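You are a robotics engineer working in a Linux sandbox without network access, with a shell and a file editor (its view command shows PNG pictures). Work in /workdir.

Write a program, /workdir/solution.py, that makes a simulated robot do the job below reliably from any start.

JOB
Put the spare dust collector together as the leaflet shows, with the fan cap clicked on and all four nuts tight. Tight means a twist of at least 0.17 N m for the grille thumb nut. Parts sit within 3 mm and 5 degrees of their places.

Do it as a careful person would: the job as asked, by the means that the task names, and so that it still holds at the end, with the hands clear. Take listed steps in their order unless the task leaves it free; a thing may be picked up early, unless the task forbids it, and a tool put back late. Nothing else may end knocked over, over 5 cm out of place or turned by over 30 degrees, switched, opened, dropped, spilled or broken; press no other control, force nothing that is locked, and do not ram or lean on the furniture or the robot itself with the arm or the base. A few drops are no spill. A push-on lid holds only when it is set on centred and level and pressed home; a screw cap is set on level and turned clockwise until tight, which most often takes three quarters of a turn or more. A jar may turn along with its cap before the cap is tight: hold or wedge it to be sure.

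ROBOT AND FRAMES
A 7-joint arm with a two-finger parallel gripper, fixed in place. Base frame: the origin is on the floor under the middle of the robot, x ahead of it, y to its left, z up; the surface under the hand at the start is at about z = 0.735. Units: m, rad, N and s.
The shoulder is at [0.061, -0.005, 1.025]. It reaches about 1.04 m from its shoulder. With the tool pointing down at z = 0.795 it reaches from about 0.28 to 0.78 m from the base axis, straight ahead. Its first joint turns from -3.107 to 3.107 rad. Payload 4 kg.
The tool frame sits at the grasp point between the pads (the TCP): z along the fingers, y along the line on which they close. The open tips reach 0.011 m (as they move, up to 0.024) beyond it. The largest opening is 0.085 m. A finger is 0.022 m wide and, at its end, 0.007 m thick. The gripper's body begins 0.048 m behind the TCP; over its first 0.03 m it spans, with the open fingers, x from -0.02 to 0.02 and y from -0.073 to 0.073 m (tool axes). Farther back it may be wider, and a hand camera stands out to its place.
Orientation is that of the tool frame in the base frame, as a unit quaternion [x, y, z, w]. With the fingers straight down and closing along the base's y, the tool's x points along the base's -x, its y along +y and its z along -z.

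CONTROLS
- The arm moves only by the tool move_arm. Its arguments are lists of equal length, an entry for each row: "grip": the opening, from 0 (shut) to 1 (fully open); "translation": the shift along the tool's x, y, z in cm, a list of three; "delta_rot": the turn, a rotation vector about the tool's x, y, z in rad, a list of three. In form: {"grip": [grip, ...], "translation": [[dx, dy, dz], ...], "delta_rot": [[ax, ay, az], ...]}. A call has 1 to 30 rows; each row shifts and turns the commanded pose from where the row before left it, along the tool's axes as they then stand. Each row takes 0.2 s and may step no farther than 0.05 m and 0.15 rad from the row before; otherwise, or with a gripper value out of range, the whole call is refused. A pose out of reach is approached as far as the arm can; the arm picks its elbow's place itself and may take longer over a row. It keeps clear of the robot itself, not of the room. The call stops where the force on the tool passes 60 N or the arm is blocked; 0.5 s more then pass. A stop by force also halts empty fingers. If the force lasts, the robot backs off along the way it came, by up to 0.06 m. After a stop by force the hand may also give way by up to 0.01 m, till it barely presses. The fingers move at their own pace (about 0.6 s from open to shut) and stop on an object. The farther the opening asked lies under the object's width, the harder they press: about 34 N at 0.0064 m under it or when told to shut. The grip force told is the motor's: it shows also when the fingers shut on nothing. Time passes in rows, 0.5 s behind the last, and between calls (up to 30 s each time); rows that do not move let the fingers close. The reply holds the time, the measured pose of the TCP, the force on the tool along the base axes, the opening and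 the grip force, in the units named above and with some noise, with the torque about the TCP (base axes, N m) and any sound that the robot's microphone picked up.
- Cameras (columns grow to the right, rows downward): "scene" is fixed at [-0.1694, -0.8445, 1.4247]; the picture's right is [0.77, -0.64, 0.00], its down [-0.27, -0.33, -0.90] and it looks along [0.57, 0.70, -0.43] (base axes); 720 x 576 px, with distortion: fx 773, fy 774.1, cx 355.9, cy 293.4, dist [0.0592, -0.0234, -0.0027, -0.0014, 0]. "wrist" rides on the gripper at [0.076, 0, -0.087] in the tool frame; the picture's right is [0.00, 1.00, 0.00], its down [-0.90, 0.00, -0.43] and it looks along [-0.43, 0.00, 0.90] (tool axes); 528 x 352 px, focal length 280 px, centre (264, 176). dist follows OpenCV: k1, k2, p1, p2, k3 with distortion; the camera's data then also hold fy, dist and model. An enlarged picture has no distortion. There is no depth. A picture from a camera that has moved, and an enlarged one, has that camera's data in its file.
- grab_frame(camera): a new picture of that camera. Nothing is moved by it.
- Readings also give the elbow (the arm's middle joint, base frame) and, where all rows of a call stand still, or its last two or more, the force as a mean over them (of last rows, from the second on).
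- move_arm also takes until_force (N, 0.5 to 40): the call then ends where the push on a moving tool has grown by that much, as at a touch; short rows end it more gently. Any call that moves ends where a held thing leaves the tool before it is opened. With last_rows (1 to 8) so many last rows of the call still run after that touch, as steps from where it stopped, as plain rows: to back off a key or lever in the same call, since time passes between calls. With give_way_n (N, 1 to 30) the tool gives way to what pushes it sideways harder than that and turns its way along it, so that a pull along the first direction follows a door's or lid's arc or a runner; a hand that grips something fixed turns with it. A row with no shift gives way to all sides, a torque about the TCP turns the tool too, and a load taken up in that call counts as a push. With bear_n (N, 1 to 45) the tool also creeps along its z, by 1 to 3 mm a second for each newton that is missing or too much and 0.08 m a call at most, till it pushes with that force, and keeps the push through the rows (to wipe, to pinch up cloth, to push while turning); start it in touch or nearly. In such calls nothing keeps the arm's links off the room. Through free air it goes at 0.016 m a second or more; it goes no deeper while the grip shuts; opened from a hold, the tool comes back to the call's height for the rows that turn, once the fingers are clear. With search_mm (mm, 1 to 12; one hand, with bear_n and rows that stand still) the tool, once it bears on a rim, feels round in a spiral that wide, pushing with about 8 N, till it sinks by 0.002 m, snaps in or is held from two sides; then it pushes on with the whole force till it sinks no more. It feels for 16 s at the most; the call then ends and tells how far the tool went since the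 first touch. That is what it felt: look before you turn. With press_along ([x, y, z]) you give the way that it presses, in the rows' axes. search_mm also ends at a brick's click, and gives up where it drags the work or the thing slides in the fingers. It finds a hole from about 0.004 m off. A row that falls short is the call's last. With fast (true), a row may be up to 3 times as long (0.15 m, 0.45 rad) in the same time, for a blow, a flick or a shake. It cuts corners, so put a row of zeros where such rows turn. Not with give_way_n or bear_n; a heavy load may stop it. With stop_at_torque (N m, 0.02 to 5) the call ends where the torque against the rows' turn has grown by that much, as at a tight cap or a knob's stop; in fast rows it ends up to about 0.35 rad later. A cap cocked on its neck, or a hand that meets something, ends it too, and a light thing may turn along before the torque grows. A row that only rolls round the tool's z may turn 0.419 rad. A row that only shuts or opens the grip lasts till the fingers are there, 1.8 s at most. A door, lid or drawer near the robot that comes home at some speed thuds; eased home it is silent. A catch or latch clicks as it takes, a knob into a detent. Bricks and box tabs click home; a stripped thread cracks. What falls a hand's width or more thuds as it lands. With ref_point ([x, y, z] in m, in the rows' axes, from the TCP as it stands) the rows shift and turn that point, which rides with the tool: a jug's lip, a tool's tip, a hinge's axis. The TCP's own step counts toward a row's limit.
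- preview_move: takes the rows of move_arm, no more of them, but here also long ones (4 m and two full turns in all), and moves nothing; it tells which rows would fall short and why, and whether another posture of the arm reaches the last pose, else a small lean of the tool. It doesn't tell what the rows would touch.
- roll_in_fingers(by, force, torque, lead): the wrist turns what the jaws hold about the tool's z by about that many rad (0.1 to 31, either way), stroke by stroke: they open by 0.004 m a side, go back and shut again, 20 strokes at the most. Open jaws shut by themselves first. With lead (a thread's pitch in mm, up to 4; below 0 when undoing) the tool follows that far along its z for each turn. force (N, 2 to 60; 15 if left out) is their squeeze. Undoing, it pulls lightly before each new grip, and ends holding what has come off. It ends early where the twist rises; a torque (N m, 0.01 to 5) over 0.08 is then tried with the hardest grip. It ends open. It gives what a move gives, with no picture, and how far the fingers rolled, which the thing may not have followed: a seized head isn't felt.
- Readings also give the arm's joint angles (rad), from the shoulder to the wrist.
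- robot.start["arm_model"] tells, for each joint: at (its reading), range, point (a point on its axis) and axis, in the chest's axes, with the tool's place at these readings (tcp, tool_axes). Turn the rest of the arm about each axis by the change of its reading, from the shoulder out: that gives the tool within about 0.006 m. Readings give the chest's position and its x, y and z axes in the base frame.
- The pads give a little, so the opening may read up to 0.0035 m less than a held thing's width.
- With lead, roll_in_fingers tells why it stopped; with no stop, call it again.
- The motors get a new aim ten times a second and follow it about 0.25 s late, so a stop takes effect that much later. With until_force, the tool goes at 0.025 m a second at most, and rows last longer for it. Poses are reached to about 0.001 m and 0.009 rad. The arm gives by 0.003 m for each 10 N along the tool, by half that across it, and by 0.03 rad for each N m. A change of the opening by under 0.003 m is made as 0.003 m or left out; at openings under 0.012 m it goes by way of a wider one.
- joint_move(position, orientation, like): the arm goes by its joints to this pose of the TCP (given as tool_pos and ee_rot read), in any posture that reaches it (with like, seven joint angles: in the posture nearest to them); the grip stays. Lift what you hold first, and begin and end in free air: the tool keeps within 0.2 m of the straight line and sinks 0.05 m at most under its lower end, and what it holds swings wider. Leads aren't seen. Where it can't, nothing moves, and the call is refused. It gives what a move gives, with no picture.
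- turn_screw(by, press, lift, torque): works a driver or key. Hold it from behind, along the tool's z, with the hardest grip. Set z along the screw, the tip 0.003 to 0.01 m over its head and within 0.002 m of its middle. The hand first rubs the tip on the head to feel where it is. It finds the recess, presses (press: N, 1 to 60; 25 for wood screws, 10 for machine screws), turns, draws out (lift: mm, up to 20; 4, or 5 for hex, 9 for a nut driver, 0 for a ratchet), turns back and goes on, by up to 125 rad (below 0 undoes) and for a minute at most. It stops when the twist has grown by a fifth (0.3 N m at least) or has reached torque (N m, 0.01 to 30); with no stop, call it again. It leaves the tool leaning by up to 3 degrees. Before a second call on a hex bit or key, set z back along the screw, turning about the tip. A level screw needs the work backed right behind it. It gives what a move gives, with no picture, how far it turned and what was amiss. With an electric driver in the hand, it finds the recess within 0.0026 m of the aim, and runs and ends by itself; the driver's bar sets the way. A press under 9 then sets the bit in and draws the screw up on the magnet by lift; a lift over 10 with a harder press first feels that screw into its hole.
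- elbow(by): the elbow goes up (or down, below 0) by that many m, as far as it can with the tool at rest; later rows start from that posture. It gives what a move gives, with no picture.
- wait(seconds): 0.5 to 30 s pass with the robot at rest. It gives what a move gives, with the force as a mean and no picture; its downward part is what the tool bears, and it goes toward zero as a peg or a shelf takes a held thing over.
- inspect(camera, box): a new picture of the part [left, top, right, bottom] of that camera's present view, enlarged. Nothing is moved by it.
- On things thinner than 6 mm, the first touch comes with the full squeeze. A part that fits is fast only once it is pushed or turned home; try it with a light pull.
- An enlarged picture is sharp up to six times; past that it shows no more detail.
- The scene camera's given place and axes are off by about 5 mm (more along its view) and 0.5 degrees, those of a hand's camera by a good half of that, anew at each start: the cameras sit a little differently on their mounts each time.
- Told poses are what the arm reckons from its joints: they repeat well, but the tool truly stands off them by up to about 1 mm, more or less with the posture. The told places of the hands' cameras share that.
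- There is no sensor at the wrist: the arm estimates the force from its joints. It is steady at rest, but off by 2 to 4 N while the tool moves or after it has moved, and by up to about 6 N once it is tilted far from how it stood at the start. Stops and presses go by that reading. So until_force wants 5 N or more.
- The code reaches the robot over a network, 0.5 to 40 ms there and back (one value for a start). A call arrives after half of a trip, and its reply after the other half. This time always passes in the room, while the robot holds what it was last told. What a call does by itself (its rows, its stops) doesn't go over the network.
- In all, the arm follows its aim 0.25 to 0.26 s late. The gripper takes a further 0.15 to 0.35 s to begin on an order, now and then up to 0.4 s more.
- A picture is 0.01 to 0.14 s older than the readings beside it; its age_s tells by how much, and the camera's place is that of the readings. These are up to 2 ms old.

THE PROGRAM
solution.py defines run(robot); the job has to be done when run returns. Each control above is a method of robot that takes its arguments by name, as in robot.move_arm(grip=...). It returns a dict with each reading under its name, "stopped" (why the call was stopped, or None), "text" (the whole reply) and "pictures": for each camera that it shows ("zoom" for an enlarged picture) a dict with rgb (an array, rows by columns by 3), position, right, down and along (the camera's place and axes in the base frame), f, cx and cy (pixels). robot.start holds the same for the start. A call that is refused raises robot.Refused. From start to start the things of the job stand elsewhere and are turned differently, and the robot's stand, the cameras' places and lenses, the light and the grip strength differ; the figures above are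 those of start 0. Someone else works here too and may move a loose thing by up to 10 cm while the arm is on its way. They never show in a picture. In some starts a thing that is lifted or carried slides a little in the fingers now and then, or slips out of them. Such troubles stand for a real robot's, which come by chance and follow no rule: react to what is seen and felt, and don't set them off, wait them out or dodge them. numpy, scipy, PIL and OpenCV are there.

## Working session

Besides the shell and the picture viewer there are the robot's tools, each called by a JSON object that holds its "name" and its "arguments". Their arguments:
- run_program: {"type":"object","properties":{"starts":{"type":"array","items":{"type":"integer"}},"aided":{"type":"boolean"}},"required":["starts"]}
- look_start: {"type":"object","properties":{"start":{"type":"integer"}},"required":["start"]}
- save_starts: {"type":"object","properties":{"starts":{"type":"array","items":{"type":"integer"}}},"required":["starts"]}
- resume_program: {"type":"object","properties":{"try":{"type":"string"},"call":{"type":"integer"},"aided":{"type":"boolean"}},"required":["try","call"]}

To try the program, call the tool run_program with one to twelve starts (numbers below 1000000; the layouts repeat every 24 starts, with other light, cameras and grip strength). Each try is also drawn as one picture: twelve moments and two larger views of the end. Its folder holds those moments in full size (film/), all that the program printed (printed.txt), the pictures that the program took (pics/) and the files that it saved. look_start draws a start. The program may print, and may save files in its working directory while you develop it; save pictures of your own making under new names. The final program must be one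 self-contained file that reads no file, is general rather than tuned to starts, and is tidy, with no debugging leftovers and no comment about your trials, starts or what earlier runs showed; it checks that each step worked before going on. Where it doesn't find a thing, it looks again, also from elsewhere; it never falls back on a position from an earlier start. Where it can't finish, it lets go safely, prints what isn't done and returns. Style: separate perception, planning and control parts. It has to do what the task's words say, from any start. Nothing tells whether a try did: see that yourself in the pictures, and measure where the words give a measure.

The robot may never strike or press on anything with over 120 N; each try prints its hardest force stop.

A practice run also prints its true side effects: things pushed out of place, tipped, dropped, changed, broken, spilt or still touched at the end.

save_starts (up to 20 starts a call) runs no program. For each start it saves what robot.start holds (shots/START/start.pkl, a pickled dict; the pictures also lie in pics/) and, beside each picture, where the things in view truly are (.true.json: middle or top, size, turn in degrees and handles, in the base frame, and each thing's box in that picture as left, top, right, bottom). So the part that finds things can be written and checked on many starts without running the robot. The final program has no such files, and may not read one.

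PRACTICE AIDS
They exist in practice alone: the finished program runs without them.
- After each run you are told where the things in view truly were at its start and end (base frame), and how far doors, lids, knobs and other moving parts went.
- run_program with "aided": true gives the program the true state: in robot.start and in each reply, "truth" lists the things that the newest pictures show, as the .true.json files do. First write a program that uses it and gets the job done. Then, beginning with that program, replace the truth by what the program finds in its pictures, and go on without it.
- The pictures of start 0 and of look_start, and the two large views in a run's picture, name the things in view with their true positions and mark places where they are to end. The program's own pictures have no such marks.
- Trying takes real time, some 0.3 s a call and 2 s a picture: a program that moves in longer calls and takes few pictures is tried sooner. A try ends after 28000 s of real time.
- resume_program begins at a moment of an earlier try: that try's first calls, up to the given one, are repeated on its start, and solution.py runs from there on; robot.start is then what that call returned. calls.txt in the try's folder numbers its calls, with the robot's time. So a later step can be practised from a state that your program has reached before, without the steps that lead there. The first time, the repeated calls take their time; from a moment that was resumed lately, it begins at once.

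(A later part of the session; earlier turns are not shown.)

```bash
cd /workdir && cat src/a_head.py src/d_fit.py src/e_part.py
```

```text
"""Assembles the spare dust collector in the order of its leaflet.

Sections: geometry, part models, perception, planning, control, the job.
Lengths are in metres unless they are multiplied by MM; angles are in radians.
"""
import contextlib
import itertools
import math

import cv2
import numpy as np
from scipy.optimize import least_squares
from scipy.spatial.transform import Rotation

MM = 0.001
UP = np.array([0.0, 0.0, 1.0])
TABLE = 0.735


# =============================================================================
# Geometry
# =============================================================================

def turn(vector):
    """Rotation matrix of a rotation vector."""
    return cv2.Rodrigues(np.asarray(vector, float))[0]


def turn_of(matrix):
    """Rotation vector of a rotation matrix."""
    return Rotation.from_matrix(matrix).as_rotvec()


def yawed(angle):
    return turn([0.0, 0.0, angle])


def unit(vectors):
    vectors = np.asarray(vectors, float)
    return vectors / np.maximum(np.linalg.norm(vectors, axis=-1, keepdims=True), 1e-12)


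def norm(vector):
    return math.hypot(*vector)


def wrap(angle, period=2 * math.pi):
    return (angle + period / 2) % period - period / 2


def turn_between(a, b):
    """The smallest rotation that takes direction a to direction b."""
    axis = np.cross(a, b)
    if norm(axis) < 1e-9 and np.dot(a, b) < 0:
        return turn(math.pi * unit(np.cross(a, [0.6, 0.8, 0.0])))
    return turn(unit(axis) * math.atan2(norm(axis), np.dot(a, b)))


class Pose:
    """A rigid placement: rotation R and position p."""

    def __init__(self, p=(0.0, 0.0, 0.0), R=None):
        self.p = np.array(p, float)
        self.R = np.eye(3) if R is None else np.array(R, float)

    @staticmethod
    def flat(x, y, z, yaw=0.0):
        return Pose((x, y, z), yawed(yaw))

    def __matmul__(self, other):
        return Pose(self.p + self.R @ other.p, self.R @ other.R)

    def __call__(self, points):
        return np.asarray(points) @ self.R.T + self.p

    def inverse(self):
        return Pose(-self.R.T @ self.p, self.R.T)

    def shifted(self, shift):
        return Pose(self.p + shift, self.R)

    def raised(self, height):
        return self.shifted(height * UP)

    def turned(self, vector, about=None):
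        """Turned by a rotation vector about a point, both in the outer frame."""
        about = self.p if about is None else np.asarray(about)
        rotation = turn(vector)
        return Pose(about + rotation @ (self.p - about), rotation @ self.R)

    def toward(self, other, share):
        return Pose(self.p + share * (other.p - self.p),
                    self.R @ turn(share * turn_of(self.R.T @ other.R)))

    @property
    def yaw(self):
        return math.atan2(self.R[1, 0] - self.R[0, 1], self.R[0, 0] + self.R[1, 1])

    @property
    def tilt(self):
        return math.acos(min(1.0, max(-1.0, self.R[2, 2])))


# =============================================================================
# Perception
# =============================================================================

DIRECTIONS = 8


def sample(image, pixels):
    """Bilinear values of an image at an array of (column, row) points."""
    pixels = np.asarray(pixels, np.float32)
    grid = pixels.reshape(len(pixels), -1, 2)
    values = cv2.remap(image, grid, None, cv2.INTER_LINEAR, borderMode=cv2.BORDER_REPLICATE)
    return values.reshape(pixels.shape[:-1] + image.shape[2:])


def gradients(image, blur):
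    smooth = cv2.GaussianBlur(image, (0, 0), blur)
    return (cv2.Scharr(smooth, cv2.CV_32F, 1, 0, scale=1 / 32),
            cv2.Scharr(smooth, cv2.CV_32F, 0, 1, scale=1 / 32))


def direction_bins(normals):
    angles = np.arctan2(normals[..., 1], normals[..., 0])
    return np.round(angles / math.pi * DIRECTIONS).astype(int) % DIRECTIONS


def edge_distances(gx, gy, floor):
    """For each direction, the distance of every pixel from the nearest edge that faces that way."""
    xx, yy, xy = (gx * gx).mean(2), (gy * gy).mean(2), (gx * gy).mean(2)
    angle = 0.5 * np.arctan2(2 * xy, xx - yy)
    strength = np.sqrt(xx + yy) * 16
    edges = cv2.Canny((strength * np.cos(angle)).astype(np.int16),
                      (strength * np.sin(angle)).astype(np.int16),
                      16 * floor, 26 * floor, L2gradient=True) > 0
    maps = []
    for k in range(DIRECTIONS):
        facing = np.abs(wrap(angle - k * math.pi / DIRECTIONS, math.pi)) < math.pi / DIRECTIONS
        maps.append(cv2.distanceTransform((~(edges & facing)).astype(np.uint8), cv2.DIST_L2, 3))
    return np.minimum(maps, 99.0)


def camera_pose(picture):
    axes = np.array([picture["right"], picture["down"], picture["along"]]).T
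    return Pose(picture["position"], Rotation.from_matrix(axes).as_matrix())


class View:
    """An enlarged picture of the hand camera, with the tool pose and opening it was taken at.

    `seat` is the told place of the camera on the tool and `mount` its true offset from there.
    """

    def __init__(self, picture, mount, width, seat=CAMERA):
        self.image = np.asarray(picture["rgb"], np.float32)
        self.size = np.array(self.image.shape[1::-1])
        self.f = picture["f"]
        self.centre = np.array([picture["cx"], picture["cy"]]) - 0.5
        self.told = camera_pose(picture)
        self.camera = self.told @ mount
        self.tool = self.told @ seat.inverse()
        self.fingers = finger_blocks(width)
        self.gx, self.gy = gradients(self.image, 0.8)
        grain = float(np.percentile(np.sqrt((self.gx ** 2 + self.gy ** 2).mean(2)), 30))
        self.floor = min(max(1.6, 3.0 * grain), 4.5)
        self.distances = edge_distances(self.gx, self.gy, self.floor)
        self.white = float(np.percentile(self.image.mean(2), 92))

    def project(self, points):
        local = self.camera.inverse()(points)
        return self.centre + self.f * local[..., :2] / np.maximum(local[..., 2:], 1e-3)

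    def rays(self, pixels):
        local = (np.asarray(pixels) - self.centre) / self.f
        return unit(np.concatenate([local, np.ones_like(local[..., :1])], -1)) @ self.camera.R.T

    def colours(self, points):
        return sample(self.image, self.project(points))

    def shows(self, points, others=(), border=3):
        """Which points lie in the picture, clear of the fingers and of the other parts."""
        pixels = self.project(points)
        seen = ((pixels > border) & (pixels < self.size - 1 - border)).all(1)
        local = self.tool.inverse()
        for block in self.fingers:
            seen &= ~block.hides(local(points), local(self.camera.p), 1.0 * MM)
        for kind, pose in others:
            local = pose.inverse()
            lifted = points + 1.5 * MM * unit(self.camera.p - points)
            seen &= ~kind.hides(local(lifted), local(self.camera.p), 0.4 * MM)
        return seen

    def motion(self, points, about):
        """Pixel motion of points for each shift along, and turn about, the base axes (n, 2, 6)."""
        local = self.camera.inverse()(points)
        slope = np.zeros((len(points), 2, 3))
        slope[:, 0, 0] = slope[:, 1, 1] = 1
        slope[:, :, 2] = -local[:, :2] / local[:, 2:]
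        slope = slope * (self.f / local[:, 2])[:, None, None] @ self.camera.R.T
        return np.concatenate([slope, np.cross((points - about)[:, None], slope)], axis=2)

    def nearest_edges(self, pixels, normals, reach):
        """Offset along each normal to the best edge within reach, and whether there is one."""
        steps = np.arange(-math.ceil(reach) - 1, math.ceil(reach) + 1.1, 0.5)
        line = pixels[:, None] + steps[None, :, None] * normals[:, None]
        tangents = normals[:, ::-1] * (-1, 1)
        gx, gy = (np.mean([sample(g, line + k * tangents[:, None]) for k in (-1.2, 0, 1.2)], axis=0)
                  for g in (self.gx, self.gy))
        nx, ny = normals[:, 0, None, None], normals[:, 1, None, None]
        across = np.sqrt(((gx * nx + gy * ny) ** 2).mean(2))
        along = np.sqrt(((gy * nx - gx * ny) ** 2).mean(2))
        middle = across[:, 1:-1]
        peak = ((middle >= across[:, 2:]) & (middle > across[:, :-2]) & (middle > self.floor)
                & (along[:, 1:-1] < 0.6 * middle))
        merit = peak * np.sqrt(np.minimum(middle, 25)) * np.exp(-(steps[1:-1] / reach) ** 2 * 1.5)
        best, rows = merit.argmax(1) + 1, np.arange(len(pixels))
        before, here, after = (across[rows, best + k] for k in (-1, 0, 1))
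        offsets = steps[best] + 0.25 * (before - after) / np.minimum(before - 2 * here + after, -1e-6)
        found = (merit.max(1) > 0) & (np.abs(offsets) <= reach)
        return np.where(found, offsets, 0.0), found


def spread(shift, angles, axes=None):
    """Covariance of a pose from deviations (mm and degrees) along the given axes."""
    deviations = np.r_[np.broadcast_to(shift, 3) * MM, np.radians(np.broadcast_to(angles, 3))]
    frame = np.kron(np.eye(2), np.eye(3) if axes is None else axes)
    return frame @ np.diag(deviations ** 2) @ frame.T


def nudged(kind, pose, change):
    """The pose after a shift and a turn about the part's middle."""
    return pose.turned(change[3:], pose(kind.middle)).shifted(change[:3])


def change_between(kind, start, end):
    return np.r_[end(kind.middle) - start(kind.middle), turn_of(end.R @ start.R.T)]


class Match:
    """A model laid on one picture: its pose, how much of it was found and how firmly."""

    def __init__(self, pose, support=0.0, share=0.0, information=None, covariance=None):
        self.pose, self.support, self.share = pose, support, share
        self.information, self.covariance = information, covariance
        self.hidden = share < 0.25


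def model_edges(kind, pose, view, others):
    """Edge points of a model that the view should show, their pixels, normals and share of all."""
    rows = kind.visible_edges(pose.inverse()(view.camera.p))
    points = pose(rows[:, :3])
    pixels = view.project(points)
    tangents = view.project(points + 1e-4 * rows[:, 3:6] @ pose.R.T) - pixels
    seen = view.shows(points, others) if len(points) else np.zeros(0, bool)
    normals = unit(tangents[:, ::-1] * (-1, 1))
    return points[seen], pixels[seen], normals[seen], seen.sum() / max(len(seen), 1)


def coarse_change(view, pixels, normals, motion, covariance):
    """The change of pose, within the covariance, that best lays the points on the picture's edges."""
    random = np.random.default_rng(0)
    chosen = random.permutation(len(pixels))[:220]
    pixels, bins = pixels[chosen], direction_bins(normals[chosen])
    root = np.linalg.cholesky(covariance + 1e-14 * np.eye(6))
    motion = motion[chosen] @ root
    extent = math.sqrt((motion ** 2).sum((1, 2)).mean())
    if extent < 1.5:
        return np.zeros(6)
    motion = motion.reshape(-1, 6).astype(np.float32)
    trials, scale = random.normal(size=(2500, 6)) * 1.2, 1.0
    trials[0] = 0
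    while True:
        tolerance = max(1.5, 0.3 * scale * extent)
        moved = (trials.astype(np.float32) @ motion.T).reshape(len(trials), -1, 2) + pixels + 0.5
        columns = np.clip(moved[..., 0].astype(int), 0, view.size[0] - 1)
        rows = np.clip(moved[..., 1].astype(int), 0, view.size[1] - 1)
        merit = np.maximum(0, 1 - view.distances[bins, rows, columns] / (1.5 * tolerance)).mean(1)
        best = trials[np.argsort(0.002 * (trials ** 2).sum(1) - merit)[:25]]
        if scale * extent < 2.0:
            return root @ best[0]
        scale *= 0.5
        trials = np.repeat(best, 32, axis=0) + random.normal(size=(800, 6)) * scale * 0.7
        trials[:25] = best


def match(kind, view, guess, covariance, others=()):
    """Lay a model on a picture, starting from a guess of the given covariance."""
    pose = guess
    points, pixels, normals, share = model_edges(kind, pose, view, others)
    if len(points) < 12:
        return Match(guess)
    pose = nudged(kind, pose, coarse_change(
        view, pixels, normals, view.motion(points, pose(kind.middle)), covariance))
    prior = np.linalg.inv(covariance + 1e-14 * np.eye(6))
    pixel_size = norm(pose(kind.middle) - view.camera.p) / view.f
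    noise = math.hypot(0.3, 0.05 * MM / pixel_size)
    for reach in (9, 6, 4):
        points, pixels, normals, share = model_edges(kind, pose, view, others)
        if len(points) < 12:
            return Match(guess)
        local = pose.inverse()(points)
        for _ in range(3):
            points = pose(local)
            offsets, found = view.nearest_edges(view.project(points), normals, reach * noise + 0.5)
            slope = np.einsum("ni,nij->nj", normals, view.motion(points, pose(kind.middle)))
            weights = found / (1 + (offsets / (0.4 * reach * noise)) ** 2)
            weights *= min(1.0, 30 / len(points)) / noise ** 2
            information = slope.T @ (slope * weights[:, None])
            pull = slope.T @ (offsets * weights) - prior @ change_between(kind, guess, pose)
            pose = nudged(kind, pose, np.linalg.solve(information + prior, pull))
    support = float((found & (np.abs(offsets) < 3 * noise)).mean())
    return Match(pose, support, share, information, np.linalg.inv(information + prior))


class Part:
    """A part with its estimated pose and the covariance of that estimate."""

    def __init__(self, kind, pose, covariance):
        self.kind, self.pose, self.covariance = kind, pose, covariance
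        self.fitted = False

    @property
    def middle(self):
        return self.pose(self.kind.middle)

    @property
    def fallen(self):
        return self.pose.tilt > (0.8 if self.kind.wide else 0.3)

    def carry(self, motion):
        frame = np.kron(np.eye(2), motion.R)
        self.pose, self.covariance = motion @ self.pose, frame @ self.covariance @ frame.T

    def noise(self, found, view):
        """Covariance of a match, with what a single picture gets wrong about depth and tilt."""
        ray = self.middle - view.camera.p
        size = max(self.kind.radius, self.kind.height / 4)
        depth = math.hypot(0.25, 0.08 * norm(ray) / size)
        return found.covariance + spread((0.15, 0.15, depth), math.hypot(0.1, 0.015 / size),
                                         turn_between(UP, unit(ray)))

    def surprise(self, found, view):
        """How many deviations a match lies from the estimate."""
        change = change_between(self.kind, self.pose, found.pose)
        return math.sqrt(change @ np.linalg.solve(self.covariance + self.noise(found, view), change))

    def fuse(self, found, view):
        gain = self.covariance @ np.linalg.inv(self.covariance + self.noise(found, view))
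        self.pose = nudged(self.kind, self.pose, gain @ change_between(self.kind, self.pose, found.pose))
        self.covariance = (np.eye(6) - gain) @ self.covariance
        self.covariance = (self.covariance + self.covariance.T) / 2


def calibrate(housing, sightings):
    """The camera's offset on its mount and the housing's pose, from views and their matches."""
    seen = [(view.told, view.camera.inverse() @ found.pose,
             np.linalg.cholesky(np.linalg.inv(found.covariance + spread(0.25, 0.04))).T)
            for view, found in sightings]

    def poses(values):
        return Pose(values[:3], turn(values[3:6])), nudged(HOUSING, housing, values[6:])

    def residuals(values):
        mount, pose = poses(values)
        misfits = [weight @ change_between(HOUSING, pose, told @ mount @ local)
                   for told, local, weight in seen]
        return np.r_[np.concatenate(misfits), values[:3] / (4 * MM), values[3:6] / 0.006,
                     (pose.p[2] - TABLE) / (0.4 * MM), pose.R[:2, 2] / 0.002]

    return poses(least_squares(residuals, np.zeros(12), x_scale=1e-3, loss="soft_l1", f_scale=2).x)
```

```bash
cd /workdir && cat src/m_hand.py src/l_observer.py
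```

```text
STROKE_SPIN = 2.6
SIDEWAYS_STIFFNESS = 3.0 / MM


class Hand:
    """Takes parts, carries them, sets them down and turns nuts."""

    def __init__(self, arm, scene, observer):
        self.arm, self.reach, self.scene, self.observer = arm, arm.reach, scene, observer
        self.held = self.grasp = self.anchor = self.origin = None

    def sync(self, tool):
        """Move the held part along with the tool."""
        if self.held is not None:
            self.held.carry(tool @ self.anchor.inverse())
            self.anchor = tool

    def holds(self):
        """Whether something keeps the fingers from closing as far as they were told to."""
        return self.held is not None and self.arm.squeeze > 5 and self.arm.width > self.arm.opening + 0.6 * MM

    def tool_for(self, place):
        """The tool pose that puts the held part at a place."""
        return place @ self.held.pose.inverse() @ self.anchor

    def measure(self, part, search, least):
        """Measure a part that is to be taken, unless other things hide it. Returns the view."""
        found, view = self.observer.sight(part, search)
        if found.support >= least:
            part.fuse(found, view)
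        elif not found.hidden:
            raise Setback(f"the {part.kind.name} is not where it was")
        return view

    def approach(self, part, grasp):
        """Come over a part and measure it from as nearly above as keeps it in view."""
        tool = hovering(part.pose @ grasp.tool, grasp.opening)
        ahead = np.interp(grasp.pitch, (-0.6, 0.0, 0.6, 1.0), (0.0, 0.7, 0.7, 0.0))
        above = self.reach.drawn_in(tool.shifted(ahead * (part.middle - tool(CAMERA.p)) * (1, 1, 0)))
        others = self.scene.near(above.p, 0.15)
        if min(self.scene.clearance(above.toward(tool, share), grasp.opening, others)
               for share in (0.0, 0.3, 0.6)) < 10 * MM:
            above = self.reach.drawn_in(above.raised(TRAVEL_HEIGHT + 25 * MM - above.p[2]))
        self.arm.travel(above)
        part.covariance = resting(part.kind, 3)
        self.measure(part, part.covariance, 0.6)

    def take(self, part, grasp):
        self.scene.takes.append(part.pose @ grasp.tool)
        self.arm.opening = grasp.opening
        height = TRAVEL_HEIGHT + 30 * MM
        if not part.fallen:
            self.approach(part, grasp)
            height = self.arm.aim.p[2]
        tool = part.pose @ grasp.tool
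        over = hovering(tool, grasp.opening)
        self.arm.travel(over, max(over.p[2], height))
        if not self.arm.follow([tool], 5 * MM, until_force=7):
            self.scene.ground.mark(footprints(tool, grasp.opening))
            raise Setback(f"the fingers met something beside the {part.kind.name}")
        view = self.measure(part, part.covariance + resting(part.kind, 2, 1), 0.45)
        self.held, self.grasp, self.anchor, self.origin = part, grasp, view.tool, tool
        miss = (part.pose @ grasp.tool).p - view.tool.p
        if norm(miss) > 1.2 * MM:
            self.origin = tool.shifted(miss)
            self.arm.follow([self.origin], 2 * MM, until_force=7)
            self.anchor = self.arm.pose
        self.arm.set_opening(grasp.grip.width - grasp.grip.squeeze)
        self.arm.snapped = False
        self.centre_held()
        if not self.holds() or self.arm.width > grasp.grip.width + 3 * MM + 10 * MM * abs(grasp.skew):
            self.let_go()
            self.scene.ground.mark(footprints(tool, grasp.opening))
            raise Setback(f"the fingers do not close on the {part.kind.name}")

    def centre_held(self):
        """The pads have pushed the part to their middle and squared it up."""
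        part, tool = self.held, self.anchor
        pinch = part.pose(self.grasp.pinch)
        across = part.pose.R @ self.grasp.square.R[:, 1]
        part.pose = part.pose.turned(turn_of(turn_between(across, tool.R[:, 1])), pinch)
        part.pose = part.pose.shifted(tool.R[:, 1] * ((tool.p - pinch) @ tool.R[:, 1]))
        loose = 1 + 20 * abs(self.grasp.skew)
        part.covariance = part.covariance + loose ** 2 * spread((0.25, 0.4, 0.25), (0.4, 0.6, 0.6), tool.R)

    def lift(self):
        self.arm.follow([self.arm.aim.raised(20 * MM)], 8 * MM)
        self.check_held()

    def check_held(self):
        """Look at the part in the fingers and take note of how it sits there."""
        part = self.held
        self.sync(self.arm.pose)
        view = self.arm.picture(part.pose(part.kind.skin), 8 * MM)
        self.sync(view.tool)
        for scale in (1, 2.5):
            slide = scale ** 2 * spread((2.5, 0.7, 3.5), (1.5, 5, 2), view.tool.R)
            found = self.observer.match(part, view, part.covariance + slide)
            if found.support > 0.6:
                break
        seen = found.support >= 0.45
        if not (seen or found.hidden) or not self.holds():
            raise Setback(f"the {part.kind.name} has left the fingers")
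        if not seen or part.surprise(found, view) > 3.5:
            part.covariance = part.covariance + slide
        if seen:
            part.fuse(found, view)

    def carry(self, place):
        """Bring the held part to a place, low over the other things so that a fall would be short."""
        kind = self.held.kind
        hanging = self.anchor.p[2] - self.held.pose(kind.skin)[:, 2].min()
        height = HOVER_HEIGHT + 8 * MM + 0.15 * kind.radius + hanging
        try:
            self.arm.travel(self.tool_for(place), height, self.held)
        finally:
            self.sync(self.arm.pose)

    def move(self, place):
        """Bring the held part straight to a place nearby."""
        arrived = self.arm.follow([self.reach.drawn_in(self.tool_for(place))], 15 * MM, 0.08)
        self.sync(self.arm.pose)
        if not arrived:
            raise Setback(f"the {self.held.kind.name} was stopped on its way")

    def lower(self, place, marks, force=7):
        """Go down to a place, slowly past the marked heights. Returns the height that is left."""
        target = self.tool_for(place)
        height, poses = self.arm.aim.p[2] - target.p[2], []
        while height > -1.5 * MM:
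            slow = any(-4 * MM < height - mark < 7 * MM for mark in marks)
            height = max(height - (1.5 if slow else 5) * MM, -1.5 * MM)
            poses.append(target.raised(height))
        self.arm.follow(poses, until_force=force)
        self.sync(self.arm.pose)
        return self.arm.pose.p[2] - target.p[2]

    def feel_for(self, place):
        """Feel round for the seat on whose rim the held part stands. Returns the height that is left."""
        self.arm.rest(3, bear_n=8, search_mm=3, press_along=(-self.arm.aim.R[2]).tolist())
        self.sync(self.arm.pose)
        return self.held.pose.p[2] - place.p[2]

    def let_go(self, back=0.0):
        """Open the fingers and leave, first backward by so much if the part is to topple."""
        self.arm.set_opening(max(self.grasp.grip.width, self.arm.width) + 6 * MM)
        self.held = None
        if back:
            out = slid_out(self.arm.aim)
            self.arm.follow([self.reach.drawn_in(pose) for pose in (out, out @ Pose((0, 0, -back)))], 10 * MM)
        self.rise(60 * MM)

    def rise(self, height):
        self.arm.follow([self.reach.drawn_in(self.arm.aim.raised(share * height))
                         for share in (0.15, 0.35, 0.65, 1.0)])

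    def put_back(self):
        """Set what the fingers may still hold down where it was taken."""
        if self.holds():
            self.carry((self.origin @ self.anchor.inverse() @ self.held.pose).raised(30 * MM))
            self.arm.follow([self.origin], 2 * MM, until_force=7)
            self.sync(self.arm.pose)
            self.let_go()
        self.held = None

    def press(self, point):
        """Push on a point with the shut fingertips, harder and harder until something snaps."""
        spin = self.reach.lean_and_spin(self.arm.aim)[1]
        tool = self.reach.upright(point + tip_reach(0) * UP, np.clip(spin, -2.3, 2.3))
        self.arm.travel(tool.raised(60 * MM), tool.p[2] + 60 * MM)
        self.arm.set_opening(0)
        self.arm.follow([tool.raised(10 * MM)])
        self.arm.rest(3)
        unloaded = self.arm.force
        self.arm.follow([tool.raised(-5 * MM)], MM, until_force=7)
        self.arm.rest(3)
        for _ in range(14):
            push = self.arm.force - unloaded
            if self.arm.snapped or self.arm.stopped or push[2] > 49:
                break
            step = np.r_[push[:2] / SIDEWAYS_STIFFNESS, -(5 if push[2] < 35 else 2.5) * MM]
            self.arm.rows([self.arm.aim.shifted(step * share) for share in (0.5, 1, 1, 1)], free=False)
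        self.arm.follow([tool.raised(15 * MM)], 10 * MM)
        self.rise(60 * MM)

    def roll(self, angle, swing=0.41):
        """Turn the tool about its own axis, clockwise from above for an angle over 0."""
        count = math.ceil(abs(angle) / swing)
        if not self.arm.rows([self.arm.aim @ Pose(R=yawed(angle * (k + 1) / count)) for k in range(count)]):
            raise Setback("the hand was stopped in its turn")

    def straddle(self, stud):
        """Come down with open fingers round the nut on a stud."""
        self.arm.opening = 36 * MM
        self.arm.travel(self.reach.drawn_in(screwing_pose(self.reach, stud, STROKE_SPIN, 25 * MM)))

    def run_down(self, stud, strokes):
        """Turn a nut with a light grip, which slips once the nut is down."""
        if not self.arm.follow([screwing_pose(self.reach, stud, STROKE_SPIN, MM)], 4 * MM, until_force=7):
            raise Setback("the fingers met something beside the nut")
        for _ in range(strokes):
            self.arm.set_opening(21.5 * MM)
            self.arm.follow([screwing_pose(self.reach, stud, STROKE_SPIN)])
            self.roll(2 * STROKE_SPIN)
            self.arm.set_opening(32 * MM)
            self.arm.follow([screwing_pose(self.reach, stud, -STROKE_SPIN, MM)])
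            self.roll(-2 * STROKE_SPIN)

    def tighten(self, stud, torque):
        """Give a nut a last twist with the hardest grip. Returns whether that met the torque."""
        self.arm.follow([screwing_pose(self.reach, stud, STROKE_SPIN)])
        self.arm.set_opening(0)
        self.roll(0.4, 0.1)
        self.arm.set_opening(32 * MM)
        self.arm.order("roll_in_fingers", by=0.6, torque=torque, lead=1.0)
        self.arm.opening = 36 * MM
        return "rose to the torque" in self.arm.text


# Camera distance, spin, and the arcs' radii, span and spacing, for a first and a closer search.
SURVEYS = ((0.42, 1.57, (0.53, 0.80), 0.85, 0.17), (0.32, -1.57, (0.40, 0.62, 0.84), 1.15, 0.15))


class Observer:
    """Brings the hand camera to things and keeps the scene's estimates up to date."""

    def __init__(self, arm, scene):
        self.arm, self.reach, self.scene = arm, arm.reach, scene

    def match(self, part, view, search):
        others = [(other.kind, other.pose) for other in self.scene.near(part.middle, 0.13, [part])]
        return match(part.kind, view, part.pose, search, others)

    def sight(self, part, search, margin=8 * MM):
        """Take a picture of a part from where the camera is and lay its model on it."""
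        view = self.arm.picture(part.pose(part.kind.skin), margin)
        return self.match(part, view, search), view

    def look_at(self, point, distance, spins=None, look=-UP):
        if spins is None:
            spin = self.reach.lean_and_spin(self.arm.aim)[1]
            spins = sorted((0.0, -1.3, 1.3, -2.3, 2.3), key=lambda other: abs(other - spin))
        tool = viewpoint(self.scene, self.reach, point, distance, spins, look)
        if tool is not None:
            self.arm.travel(tool)
        return tool is not None

    def others(self, point, distance):
        return [(part.kind, part.pose) for part in self.scene.near(point, distance)]

    def examine(self, part):
        """Look closely, from three sides, at what may be a part. Returns the merit and the part."""
        kind, others, views = part.kind, self.others(part.middle, 0.12), []
        way = 0.4 * yawed(self.reach.bearing(part.middle))[:, 1]
        if kind.hollows and abs(part.pose.R[2, 2]) < 0.5:
            way = 0.8 * part.pose.R[:, 2] * (1, 1, 0)
        for side in (0, 1, -1):
            if self.look_at(part.middle, 0.2 + kind.radius, look=unit(side * way - UP)):
                views.append(self.arm.picture(part.pose(kind.skin), 12 * MM))
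                if side == 0:
                    merit, part = agreed(kind, part.pose, spread((3, 3, 4), (4, 4, 4)), views, others)
                    if merit < 0.4 or not has_tones(kind, part.pose, views[0], others):
                        return 0.0, part
                    if kind is HOUSING:  # further views would not agree before the camera is calibrated
                        return merit, part
        return likeliest(kind, part.pose, views, others) if views else (0.0, part)

    def adopt(self, parts):
        """Add the one of these that a close look shows best to the scene. Returns whether one is real."""
        best, least = None, 0.58
        for part in parts:
            merit, part = self.examine(part)
            if merit > least:
                best, least = part, merit
            if merit > 0.8:
                break
        if best is not None:
            self.scene.add(best)
        return best is not None

    def trace(self, kind, point, guesses):
        """Look for a part near a point, first at the guessed poses. Returns whether it is found."""
        high = any(part.fitted for part in self.scene.near(point, 0.05))
        point = np.r_[point[:2], TABLE + (40 if high else 10) * MM]
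        across = yawed(self.reach.bearing(point))[:, 1]
        views = [self.arm.picture([point], 85 * MM + kind.radius) for slant in (0.0, 0.3, -0.3)
                 if self.look_at(point, 0.3 + kind.radius, look=unit(slant * across - UP))]
        parts = [Part(kind, pose, spread(3, 4)) for pose in guesses]
        return self.adopt(parts + (suspects(kind, views, self.others(point, 0.17)) if views else []))

    def search(self, kinds, points, distance, spins, thorough):
        """Look at the points for missing parts of these kinds. Returns whether all are found.

        A thorough search looks at all points and for upright parts; another ends at its find.
        """
        def wanted():
            return [kind for kind in self.scene.missing() if kind in kinds]

        seen = []
        for point in points:
            if (thorough or wanted()) and self.look_at(point, distance, spins):
                view = self.arm.picture()
                self.scene.ground.add(view)
                seen += [one for kind in wanted() for tilt in kind.tilts[:1 if thorough else None]
                         if tilt != FLIPPED for one in sightings(kind, view, tilt)
                         if self.scene.ground.spans(one.middle, 0.15)]
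                while not thorough and (chosen := self.scene.pick_out(seen)):
                    seen.remove(chosen[0])
                    self.adopt(chosen[:1])
        for part in self.scene.pick_out(seen):
            self.scene.add(part)
        return not wanted()

    def survey(self, kinds, near=None):
        """Search the whole table, or outward from a point, and then more closely."""
        for distance, spin, *arcs in SURVEYS:
            points = [point for point in survey_points(self.scene, self.reach, *arcs)
                      if self.scene.ground.spans(point, 0.12)]
            if near is not None:
                points = [np.r_[near[:2], TABLE], *sorted(points, key=lambda point: norm(point - near))]
            if self.search(kinds, points, distance, (spin, -spin), thorough=near is None):
                return True
        return False

    def map_ground(self, points):
        for point in points:
            if self.look_at(point, 0.42, (1.57, -1.57)):
                self.scene.ground.add(self.arm.picture())

    def find_stand(self, housing):
        """Measure the leaflet's stand, which leans behind the housing, from pairs of views."""
        for offset in (0.0, 0.3, -0.3):
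            views = []
            for side in (-0.05, 0.05):
                bearing = self.reach.bearing(housing.middle) + offset + side
                point = self.reach.point(bearing, self.reach.radius(housing.middle) + 0.25, TABLE + 0.13)
                if self.look_at(point, 0.44, (0.0,), unit(0.62 * yawed(bearing)[:, 0] - UP)):
                    views.append(self.arm.picture([point], 0.22))
            if len(views) == 2:
                self.scene.stand = leaflet_stand(stereo_points(*views))
                if self.scene.stand is not None:
                    return

    def study(self, housing):
        """Go round the housing to calibrate the camera and to tell the wall with the switch."""
        seen, signs = [], np.zeros(4)
        for slant in (0.55, 0.8):
            outward = [housing.pose.yaw + (k - 1) * math.pi / 2 for k in range(4)]
            sides = [wrap(angle - self.reach.bearing(housing.middle)) for angle in outward]
            spin = self.reach.lean_and_spin(self.arm.aim)[1]
            for k in np.argsort(np.array(sides) * -math.copysign(1, spin)):
                look = -math.sin(slant) * yawed(outward[k])[:, 0] - math.cos(slant) * UP
                if self.look_at(housing.middle, 0.33, [np.clip(sides[k], -2.3, 2.3)], look):
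                    found, view = self.sight(housing, spread(5, 1.5), 15 * MM)
                    found = match(HOUSING, view, found.pose, spread(2, 1))
                    if found.support > 0.6:
                        seen.append((view, found))
                        signs += [wall_sign(wall, view) for wall in HOUSING.alike(found.pose)]
            if len(seen) >= 3 and (signs.max() > 0 or (signs < 0).sum() == 3):
                self.arm.mount, pose = calibrate(housing.pose, seen)
                housing.pose = HOUSING.alike(pose)[signs.argmax()]
                return
        raise Setback("the housing does not show well enough")

    def move_assembly(self, base, before):
        """Move all that is fitted along with one of its parts."""
        motion = base.pose @ before.inverse()
        for part in self.scene.parts:
            if part.fitted and part is not base:
                part.carry(motion)

    def follow_assembly(self, base, anew=True):
        """Measure a fitted part, and so the whole assembly. Returns whether it showed."""
        if anew:
            base.covariance = spread((3, 3, 0.5), (0.15, 0.15, 2))
        before = base.pose
        found, view = self.sight(base, spread((3, 3, 1.5), (0.5, 0.5, 2)), 5 * MM)
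        if found.support < 0.55 or found.share < 0.015:
            return False
        base.fuse(found, view)
        self.move_assembly(base, before)
        return True

    def seek_assembly(self):
        """Find the assembly, which may have moved, by its topmost wide part. Returns whether it showed."""
        top = [part for kind in (HOUSING, FRAME, GRILLE) for part in self.scene.of_kind(kind, True)][-1]
        before = top.pose
        for spin in (1.3, -1.3, 0.0):
            if not self.look_at(top.middle, 0.4, [spin]):
                continue
            view = self.arm.picture(top.pose(top.kind.skin), 0.1)
            inside = [(part.kind, before.inverse() @ part.pose) for part in self.scene.parts
                      if part.fitted and part is not top]
            guesses = [Pose(pose.p, yawed(before.yaw + wrap(pose.yaw - before.yaw, math.pi / 2)))
                       for _, pose in proposals(top.kind, view, before.p[2], 3)]
            found = max((match(top.kind, view, guess, spread((2, 2, 1), (0.3, 0.3, 3)),
                               [(kind, guess @ pose) for kind, pose in inside])
                         for guess in [before, *guesses]), key=lambda found: found.support)
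            if found.support > 0.6 and found.share > 0.2:
                top.pose = Pose.flat(*found.pose.p[:2], before.p[2], found.pose.yaw)
                self.move_assembly(top, before)
                return True
        return False
```

```bash
cd /workdir && cat src/p_job.py src/k_arm.py
```

```text
# =============================================================================
# The job
# =============================================================================

TRIES = 8
TIGHT = 0.17  # N m


class Failure(Exception):
    """The job cannot be taken any further."""


class Seat:
    """Where the leaflet puts a part: at a point of its base part (sizes in mm).

    Counted from there, the part is brought to the height `rise`, first meets the assembly at
    `entry` and is let go at `short`.
    """

    def __init__(self, kind, base, at, rise, entry, short=0.0):
        self.kind, self.base, self.at = kind, base, Pose(np.array(at) * MM)
        self.rise, self.entry, self.short = rise * MM, entry * MM, short * MM
        self.part, self.tried, self.done = None, False, False


def leaflet():
    return [Seat(MOTOR, HOUSING, (0, 0, 11.5), 30, 6),
            Seat(FAN, MOTOR, (0, 0, 19.7), 40, 23),
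            Seat(CAP, MOTOR, (0, 0, 37), 25, 6, 2),
            *[Seat(SLEEVE, HOUSING, (x, y, 11.5), 100, 87.5, 15.5) for x, y in STUDS],
            Seat(FRAME, HOUSING, (0, 0, 61.5), 50, 37.5),
            *[Seat(FILTER, FRAME, (x, 0, 5), 45, 5) for x in (-36, 36)],
            Seat(GRILLE, FRAME, (0, 0, 23), 27, 14.5),
            *[Seat(NUT, GRILLE, (x, y, 3), 24, 11.5, 6.3) for x, y in STUDS],
            Seat(REST, GRILLE, (0, 62, 3), 25, 10.7)]


class Job:
    """Takes the leaflet's steps in their order and tries a step anew after a setback."""

    def __init__(self, robot):
        self.scene = Scene()
        self.arm = Arm(robot, self.scene)
        self.reach, self.start = self.arm.reach, self.arm.pose.p
        self.observer = Observer(self.arm, self.scene)
        self.hand = Hand(self.arm, self.scene, self.observer)
        self.seats = leaflet()
        self.part, self.astray = None, False

    def do(self):
        self.arm.unwind()
        self.attempt(self.find_housing)
        self.attempt(self.find_parts)
        self.attempt(self.bring_housing_near)
        for seat in self.seats:
            self.attempt(self.install, seat)

    def attempt(self, step, *arguments):
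        for count in range(1, TRIES + 1):
            try:
                if count > 1:
                    self.recover()
                step(*arguments)
                self.part, self.astray = None, False
                return
            except Setback as setback:
                if count == TRIES:
                    raise Failure(str(setback)) from setback

    def recover(self):
        """After a setback, free the hand and look anew for what may have moved.

        Where a part could not even be taken, the table is not as it was seen and is surveyed again.
        """
        part, untaken = self.part, self.hand.held is None and not self.astray
        self.hand.put_back()
        self.hand.rise(max(0.0, TRAVEL_HEIGHT + 30 * MM - self.arm.pose.p[2]))
        self.arm.set_opening(50 * MM)
        if self.astray:
            self.astray = not self.observer.seek_assembly()
        if part in self.scene.parts and not part.fitted:
            self.find_again(part)
        self.part = None
        if untaken and self.scene.ground.known:
            self.find_parts()

    def find_again(self, part):
        """Forget how a loose part lies and look for it anew; it may have dropped into a seat."""
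        self.scene.parts.remove(part)
        self.arm.set_opening(50 * MM)
        guesses = [self.seated(seat, part.pose) for seat in self.seats
                   if seat.kind is part.kind and not seat.part and self.scene.of_kind(seat.base, True)]
        guesses = [pose for pose in guesses if norm((pose.p - part.middle)[:2]) < 30 * MM]
        if not self.observer.trace(part.kind, part.middle, guesses):
            self.observer.survey([part.kind], part.middle)

    def fitted(self, kind):
        return self.scene.of_kind(kind, True)[0]

    def place_of(self, seat):
        return self.fitted(seat.base).pose @ seat.at

    def find_housing(self):
        self.scene.parts = []
        if not self.observer.survey([HOUSING], self.reach.point(0.15, 0.57, TABLE)):
            raise Failure("the housing was not found")
        housing = self.scene.parts[0]
        self.observer.study(housing)
        housing.fitted = True
        self.observer.find_stand(housing)

    def find_parts(self):
        self.scene.forget_survey()
        self.observer.survey(KINDS)
        self.scene.ground.find_rims()
        if not self.scene.ground.known:
            self.scene.ground.known = [self.start, *(part.middle for part in self.scene.parts)]

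    def bring_housing_near(self):
        """Slide the housing toward the base if a nut could not be turned where it stands."""
        housing = self.fitted(HOUSING)
        if studs_in_reach(self.reach, housing.pose):
            return
        self.part, self.astray = housing, True
        places = nearer_places(self.scene, self.reach, housing)[:3]
        moves = level_moves(HOUSING, rough=True)
        transfers = (plan_transfer(self.scene, self.reach, housing, moves, [place], 0.0) for place in places)
        transfer = next(filter(None, transfers), None)
        if transfer is None:
            raise Failure("the housing cannot be brought within reach")
        self.hand.take(housing, transfer.grasp)
        self.arm.follow([self.hand.tool_for(transfer.place)], 4 * MM, 0.03, until_force=20)
        self.hand.sync(self.arm.pose)
        housing.pose = Pose.flat(*housing.pose.p[:2], TABLE, housing.pose.yaw)
        self.hand.let_go()
        if not self.observer.seek_assembly() or not studs_in_reach(self.reach, housing.pose):
            raise Setback("the housing does not stand within reach")

    def choose(self, seat):
        """The loose part to take for a seat and how, after righting it or bringing it nearer if need be."""
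        kind, moves = seat.kind, level_moves(seat.kind)
        for _ in range(8):
            if not self.scene.of_kind(kind, False) and not self.observer.survey([kind], self.start):
                raise Setback(f"no {kind.name} was found")
            parts = self.scene.of_kind(kind, False)
            fallen = [part for part in parts if part.fallen]
            if fallen and self.fetch(fallen):
                continue
            places, rise = kind.alike(self.place_of(seat).raised(seat.short), 12), seat.rise - seat.short
            plans = [(part, plan_transfer(self.scene, self.reach, part, moves, places, rise))
                     for part in parts if not part.fallen]
            plans = [plan for plan in plans if plan[1] is not None]
            if plans:
                return min(plans, key=lambda plan: plan[1].cost)
            if not self.fetch(parts):
                break
        self.part = next(iter(self.scene.of_kind(kind, False)), None)
        raise Setback(f"the {kind.name} cannot be taken")

    def fetch(self, parts):
        """Set one of the parts on a free spot, as upright as can be. Returns whether one was in reach."""
        for part in parts:
            if not free_spots(self.scene, self.reach, part):
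                self.observer.map_ground(survey_points(self.scene, self.reach, (0.42, 0.6), 1.0, 0.22))
            places = [Pose.flat(*spot, k * math.pi / 6)
                      for spot in free_spots(self.scene, self.reach, part) for k in range(12)]
            moves = righting_moves(part) if part.fallen else level_moves(part.kind, rough=True)
            transfer = plan_transfer(self.scene, self.reach, part, moves, places, 60 * MM)
            if transfer is not None:
                break
        else:
            return False
        self.part, fallen = part, part.fallen
        self.hand.take(part, transfer.grasp)
        self.hand.lift()
        self.hand.carry(transfer.place.raised(30 * MM))
        self.hand.check_held()
        self.hand.move(transfer.place.raised(15 * MM))
        self.hand.lower(transfer.place, [0.0, 4 * MM])
        self.hand.let_go(2 * part.kind.radius if part.fallen else 0.0)
        if fallen:
            self.find_again(part)
        else:
            part.pose = Pose.flat(*part.pose.p[:2], TABLE + 2 * MM, part.pose.yaw)
        self.part = None
        return True

    def measure_seat(self, seat):
        """Measure the assembly from over a seat, looking past a wide part on both sides."""
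        base, part = self.fitted(seat.base), self.hand.held
        if part is None or not part.kind.wide:
            return self.observer.follow_assembly(base)
        seen, middle = False, part.pose
        for side in (-1, 1):
            self.hand.move(middle.shifted(side * 55 * MM * self.arm.aim.R[:, 1] * (1, 1, 0)))
            seen |= self.observer.follow_assembly(base, not seen)
        return seen

    def install(self, seat):
        """One step of the leaflet, taken up where an earlier try left off."""
        there = [part for part in self.scene.of_kind(seat.kind, False) if self.lies_in(seat, part.pose)]
        self.check_fitted(seat, seat.part or (there[0] if there else self.fit(seat)))
        if seat.kind is CAP:
            self.click(seat)
        elif seat.kind is NUT:
            self.screw(seat)
        seat.done = True

    def fit(self, seat):
        """Take a loose part and set it into its seat. Returns the part."""
        part, transfer = self.choose(seat)
        self.part, doubted = part, seat.tried
        turned = self.place_of(seat).raised(seat.short).inverse() @ transfer.place

        def place(height):
            return self.place_of(seat).raised(height) @ turned

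        self.hand.take(part, transfer.grasp)
        self.hand.lift()
        clear = max(seat.rise, TABLE + 111 * MM - place(0).p[2])
        self.hand.carry(place(clear))
        self.hand.check_held()
        self.astray = seat.tried = True
        if not self.measure_seat(seat) and not doubted:
            raise Setback(f"the seat of the {seat.kind.name} does not show")
        self.hand.move(place(clear))
        if clear > seat.rise + 5 * MM:
            self.hand.move(place(seat.rise))
            self.measure_seat(seat)
        self.insert(seat, place)
        self.hand.let_go()
        return part

    def insert(self, seat, place):
        """Lower the held part into its seat; where it catches, feel for the way in or look again."""
        for _ in range(3):
            self.hand.move(place(seat.entry + 7 * MM))
            left = self.hand.lower(place(seat.short), [seat.entry - seat.short, 0.0])
            if left > 1.7 * MM and self.hand.holds():
                left = self.hand.lower(place(seat.short), [left])
            if left > 1.7 * MM and self.hand.holds():
                left = self.hand.feel_for(place(seat.short))
            if left < 2.5 * MM and self.hand.holds():
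                return
            self.hand.move(self.hand.held.pose.raised(seat.rise - seat.short - left))
            self.hand.check_held()
            self.measure_seat(seat)
            self.hand.move(place(seat.rise))
        raise Setback(f"the {seat.kind.name} does not go into its seat")

    def seated(self, seat, pose):
        """The pose of a part in the seat, as it is before any pressing or screwing, nearest to this one."""
        place = self.place_of(seat).raised(seat.short if seat.kind in (CAP, NUT) else 0.0)
        if seat.kind in (FAN, CAP, SLEEVE, NUT):
            return place @ Pose(R=yawed(pose.yaw - place.yaw))
        return seat.kind.nearest_like(place, pose.yaw)

    def lies_in(self, seat, pose):
        change = change_between(seat.kind, self.seated(seat, pose), pose)
        lowest = -4 * MM - (seat.short if seat.kind is NUT else 0.0)
        return norm(change[:2]) < 2.5 * MM and lowest < change[2] < 2.5 * MM and norm(change[3:]) < 0.05

    def check_fitted(self, seat, part):
        """Look whether the part that was let go lies in its seat."""
        self.part, self.astray = part, True
        part.fitted, seat.part = False, None
        for again in (False, True):
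            if again and self.observer.look_at(part.middle, 0.18 + part.kind.radius):
                self.measure_seat(seat)
            part.pose = self.seated(seat, part.pose)
            part.covariance = spread((0.7, 0.7, 2.5), (0.7, 0.7, 2))
            found, view = self.observer.sight(part, part.covariance)
            if found.support > 0.5 and self.lies_in(seat, found.pose):
                part.covariance = spread(0.5, 0.4)
                part.fuse(found, view)
                # Later seats count from the part's axes, so these have to be the housing's.
                part.pose = part.kind.nearest_like(part.pose, self.place_of(seat).yaw)
                part.fitted, seat.part = True, part
                return
        raise Setback(f"the {seat.kind.name} does not lie in its seat")

    def click(self, seat):
        """Press the cap home, unless it has clicked as it was set on."""
        if not self.arm.snapped:
            self.hand.press(seat.part.pose((0, 0, CAP.height)))
        if not self.arm.snapped:
            raise Setback("the fan cap did not click")
        seat.part.pose = self.place_of(seat)

    def screw(self, seat):
        """Run a nut down its stud and tighten it, with as much twist to spare as the grip can bear."""
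        nut = seat.part
        for strokes, spare in ((8, 0.07), (2, 0.05), (3, 0.04), (7, 0.03)):
            self.hand.straddle(self.place_of(seat).p)
            if not self.measure_seat(seat):
                raise Setback("the grille does not show")
            self.hand.run_down(self.place_of(seat).p, strokes)
            self.measure_seat(seat)
            nut.pose = self.place_of(seat).raised(2 * MM)
            found, _ = self.observer.sight(nut, spread((0.4, 0.4, 3), (0.4, 0.4, 10)))
            down = found.support > 0.5 and found.pose.p[2] - self.place_of(seat).p[2] < 1.5 * MM
            tight = down and self.hand.tighten(self.place_of(seat).p, TIGHT + spare)
            self.hand.rise(25 * MM)
            if tight:
                nut.pose = self.place_of(seat)
                return
        raise Setback("a nut does not get tight")

    def withdraw(self):
        """Put down whatever is held and take the hand clear of the work."""
        try:
            self.hand.put_back()
            self.arm.set_opening(max(self.arm.opening, 36 * MM))
            bearing = np.clip(self.reach.bearing(self.arm.pose.p), -0.3, 0.5)
            self.arm.travel(self.reach.upright(self.reach.point(bearing, 0.45, TABLE + 0.25), 0.0))
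        except Setback as setback:
            print(f"The hand could not be cleared: {setback}.")


def run(robot):
    job = Job(robot)
    try:
        job.do()
    except Exception as failure:  # whatever ends the job, the hand still has to let go safely
        print(f"Stopped: {failure}.")
    job.withdraw()
    left = [seat.kind.name for seat in job.seats if not seat.done]
    print(f"Not done: {', '.join(left)}." if left else "The dust collector is assembled.")


# =============================================================================
# Control
# =============================================================================

class Setback(Exception):
    """A step went wrong in a way that trying it anew may mend."""


class Arm:
    """Moves the tool along poses of the base frame and keeps the latest readings."""

    def __init__(self, robot, scene):
        self.robot, self.scene = robot, scene
        self.reach = Reach(robot.start)
        self.lens = robot.start["pictures"]["wrist"]
        self.seat, self.mount, self.pictures = CAMERA, Pose(), 0
        self.opening, self.snapped = OPENING, False
        self.read(robot.start)
        self.aim = self.pose

    def call(self, name, **arguments):
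        try:
            return getattr(self.robot, name)(**arguments)
        except self.robot.Refused as refusal:
            raise Setback(f"the robot refused a call ({refusal})") from refusal

    def read(self, reply):
        self.text = reply["text"]
        self.pose = Pose(reply["tool_pos"], Rotation.from_quat(reply["ee_rot"]).as_matrix())
        self.joints, self.elbow = np.array(reply["joint angles"]), np.array(reply["elbow"])
        self.width, self.squeeze = reply["width"], reply["finger_force"]
        self.force = np.array(reply.get("mean force", reply["wrist_force"]))
        self.stopped = reply.get("stopped") or ("out of reach" if "out of reach" in self.text else "")
        self.snapped |= any(line.startswith("heard") and ("snap" in line or "click" in line)
                            for line in self.text.splitlines())

    def rows(self, poses, free=True, **options):
        """One call that runs through the poses. Returns whether it ran to its end."""
        shifts, turns, last = [], [], self.aim
        for pose in poses:
            shifts.append((last.R.T @ (pose.p - last.p) * 100).tolist())
            turns.append(turn_of(last.R.T @ pose.R).tolist())
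            last = pose
        grip = float(np.clip(self.opening / OPENING, 0, 1))
        self.read(self.call("move_arm", grip=[grip] * len(poses), translation=shifts,
                            delta_rot=turns, **options))
        if self.stopped or "bear_n" in options:
            self.aim = self.pose
        elif options or not free or last is self.aim:
            self.aim = last
        else:
            # Rows add to a commanded pose that is never told: keep the record of it from drifting.
            self.aim = last.toward(self.pose, 0.25 if norm(self.pose.p - last.p) < 1.5 * MM else 0.85)
        return not self.stopped

    def follow(self, corners, step=30 * MM, swing=0.13, **options):
        """Go through the poses in rows of at most that step and swing."""
        poses, last = [], self.aim
        for corner in corners:
            count = max(1, math.ceil(norm(corner.p - last.p) / step - 1e-6),
                        math.ceil(norm(turn_of(last.R.T @ corner.R)) / swing - 1e-6))
            poses += [last.toward(corner, (k + 1) / count) for k in range(count)]
            last = corner
        return all(self.rows(poses[k:k + 30], **options) for k in range(0, len(poses), 30))

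    def travel(self, tool, height=TRAVEL_HEIGHT + 30 * MM, load=None):
        """Go to a pose by way of a height for the TCP."""
        for _ in range(2):
            if min(self.joints[1], self.joints[5]) < 0 and load is None:
                self.unwind()
            if self.follow(route(self.scene, self.reach, self.aim, tool, height, load), 48 * MM, 0.148):
                return self.raise_elbow()
            if self.stopped != "out of reach":
                break
            self.unwind()
        raise Setback("the arm was stopped on its way")

    def raise_elbow(self):
        """Bring the elbow, which strays as the tool turns, back up where it is clear of the room."""
        angle, height = self.reach.swivel(self.pose, self.elbow)
        if angle > 0.55:
            self.order("elbow", by=float(np.clip(height, 0.02, 0.3)))

    def unwind(self):
        """Rise well over the table and take the plain posture, elbow up, that the plans count on."""
        if self.pose.p[2] < TABLE + 0.24:
            self.follow([self.reach.drawn_in(self.aim.raised(rise))
                         for rise in np.linspace(0, TABLE + 0.24 - self.aim.p[2], 5)[1:]])
        for side, radius in itertools.product((0.0, 0.3, -0.3), (0.5, 0.6)):
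            point = self.reach.point(self.reach.bearing(self.pose.p) + side, radius, TABLE + 0.32)
            tool = self.reach.upright(point, math.copysign(1.5, self.joints[6]))
            with contextlib.suppress(Setback):
                return self.order("joint_move", position=tool.p.tolist(),
                                  orientation=Rotation.from_matrix(tool.R).as_quat().tolist(),
                                  like=self.reach.joints(tool).tolist())
            self.raise_elbow()
        raise Setback("the arm finds no way to its working posture")

    def rest(self, rows=2, **options):
        return self.rows([self.aim] * rows, **options)

    def set_opening(self, opening):
        self.opening = min(max(opening, 0.0), OPENING)
        self.rest(1)

    def order(self, name, **arguments):
        """One of the robot's own routines, after which the tool is held where it stands."""
        self.read(self.call(name, **arguments))
        self.aim = self.pose

    def picture(self, points=None, margin=0.0):
        """An enlarged picture that holds the points, or the widest one clear of the fingers."""
        size = np.array(self.lens["rgb"].shape[1::-1])
        middle, width = size * (0.5, 0.32), 0.636 * size[0]
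        if points is not None:
            local = (self.pose @ self.seat @ self.mount).inverse()(points)
            scale = self.lens["f"] / np.maximum(local[:, 2:], 0.02)
            pixels = (self.lens["cx"], self.lens["cy"]) + scale * local[:, :2]
            low = np.clip((pixels - margin * scale).min(0), 0, size)
            high = np.clip((pixels + margin * scale).max(0), 0, size)
            middle, width = (low + high) / 2, max(((high - low) / size).max(), 1 / 6) * size[0]
        extent = size * min(6 * math.ceil(width / 6), size[0]) // size[0]
        corner = np.clip(middle - extent / 2, 0, size - extent).astype(int)
        box = np.r_[corner, corner + extent].tolist()
        picture = self.call("inspect", camera="wrist", box=box)["pictures"]["zoom"]
        self.pictures += 1
        self.seat = self.seat.toward(self.pose.inverse() @ camera_pose(picture), 1 / (self.pictures + 2))
        return View(picture, self.mount, self.width, self.seat)
```

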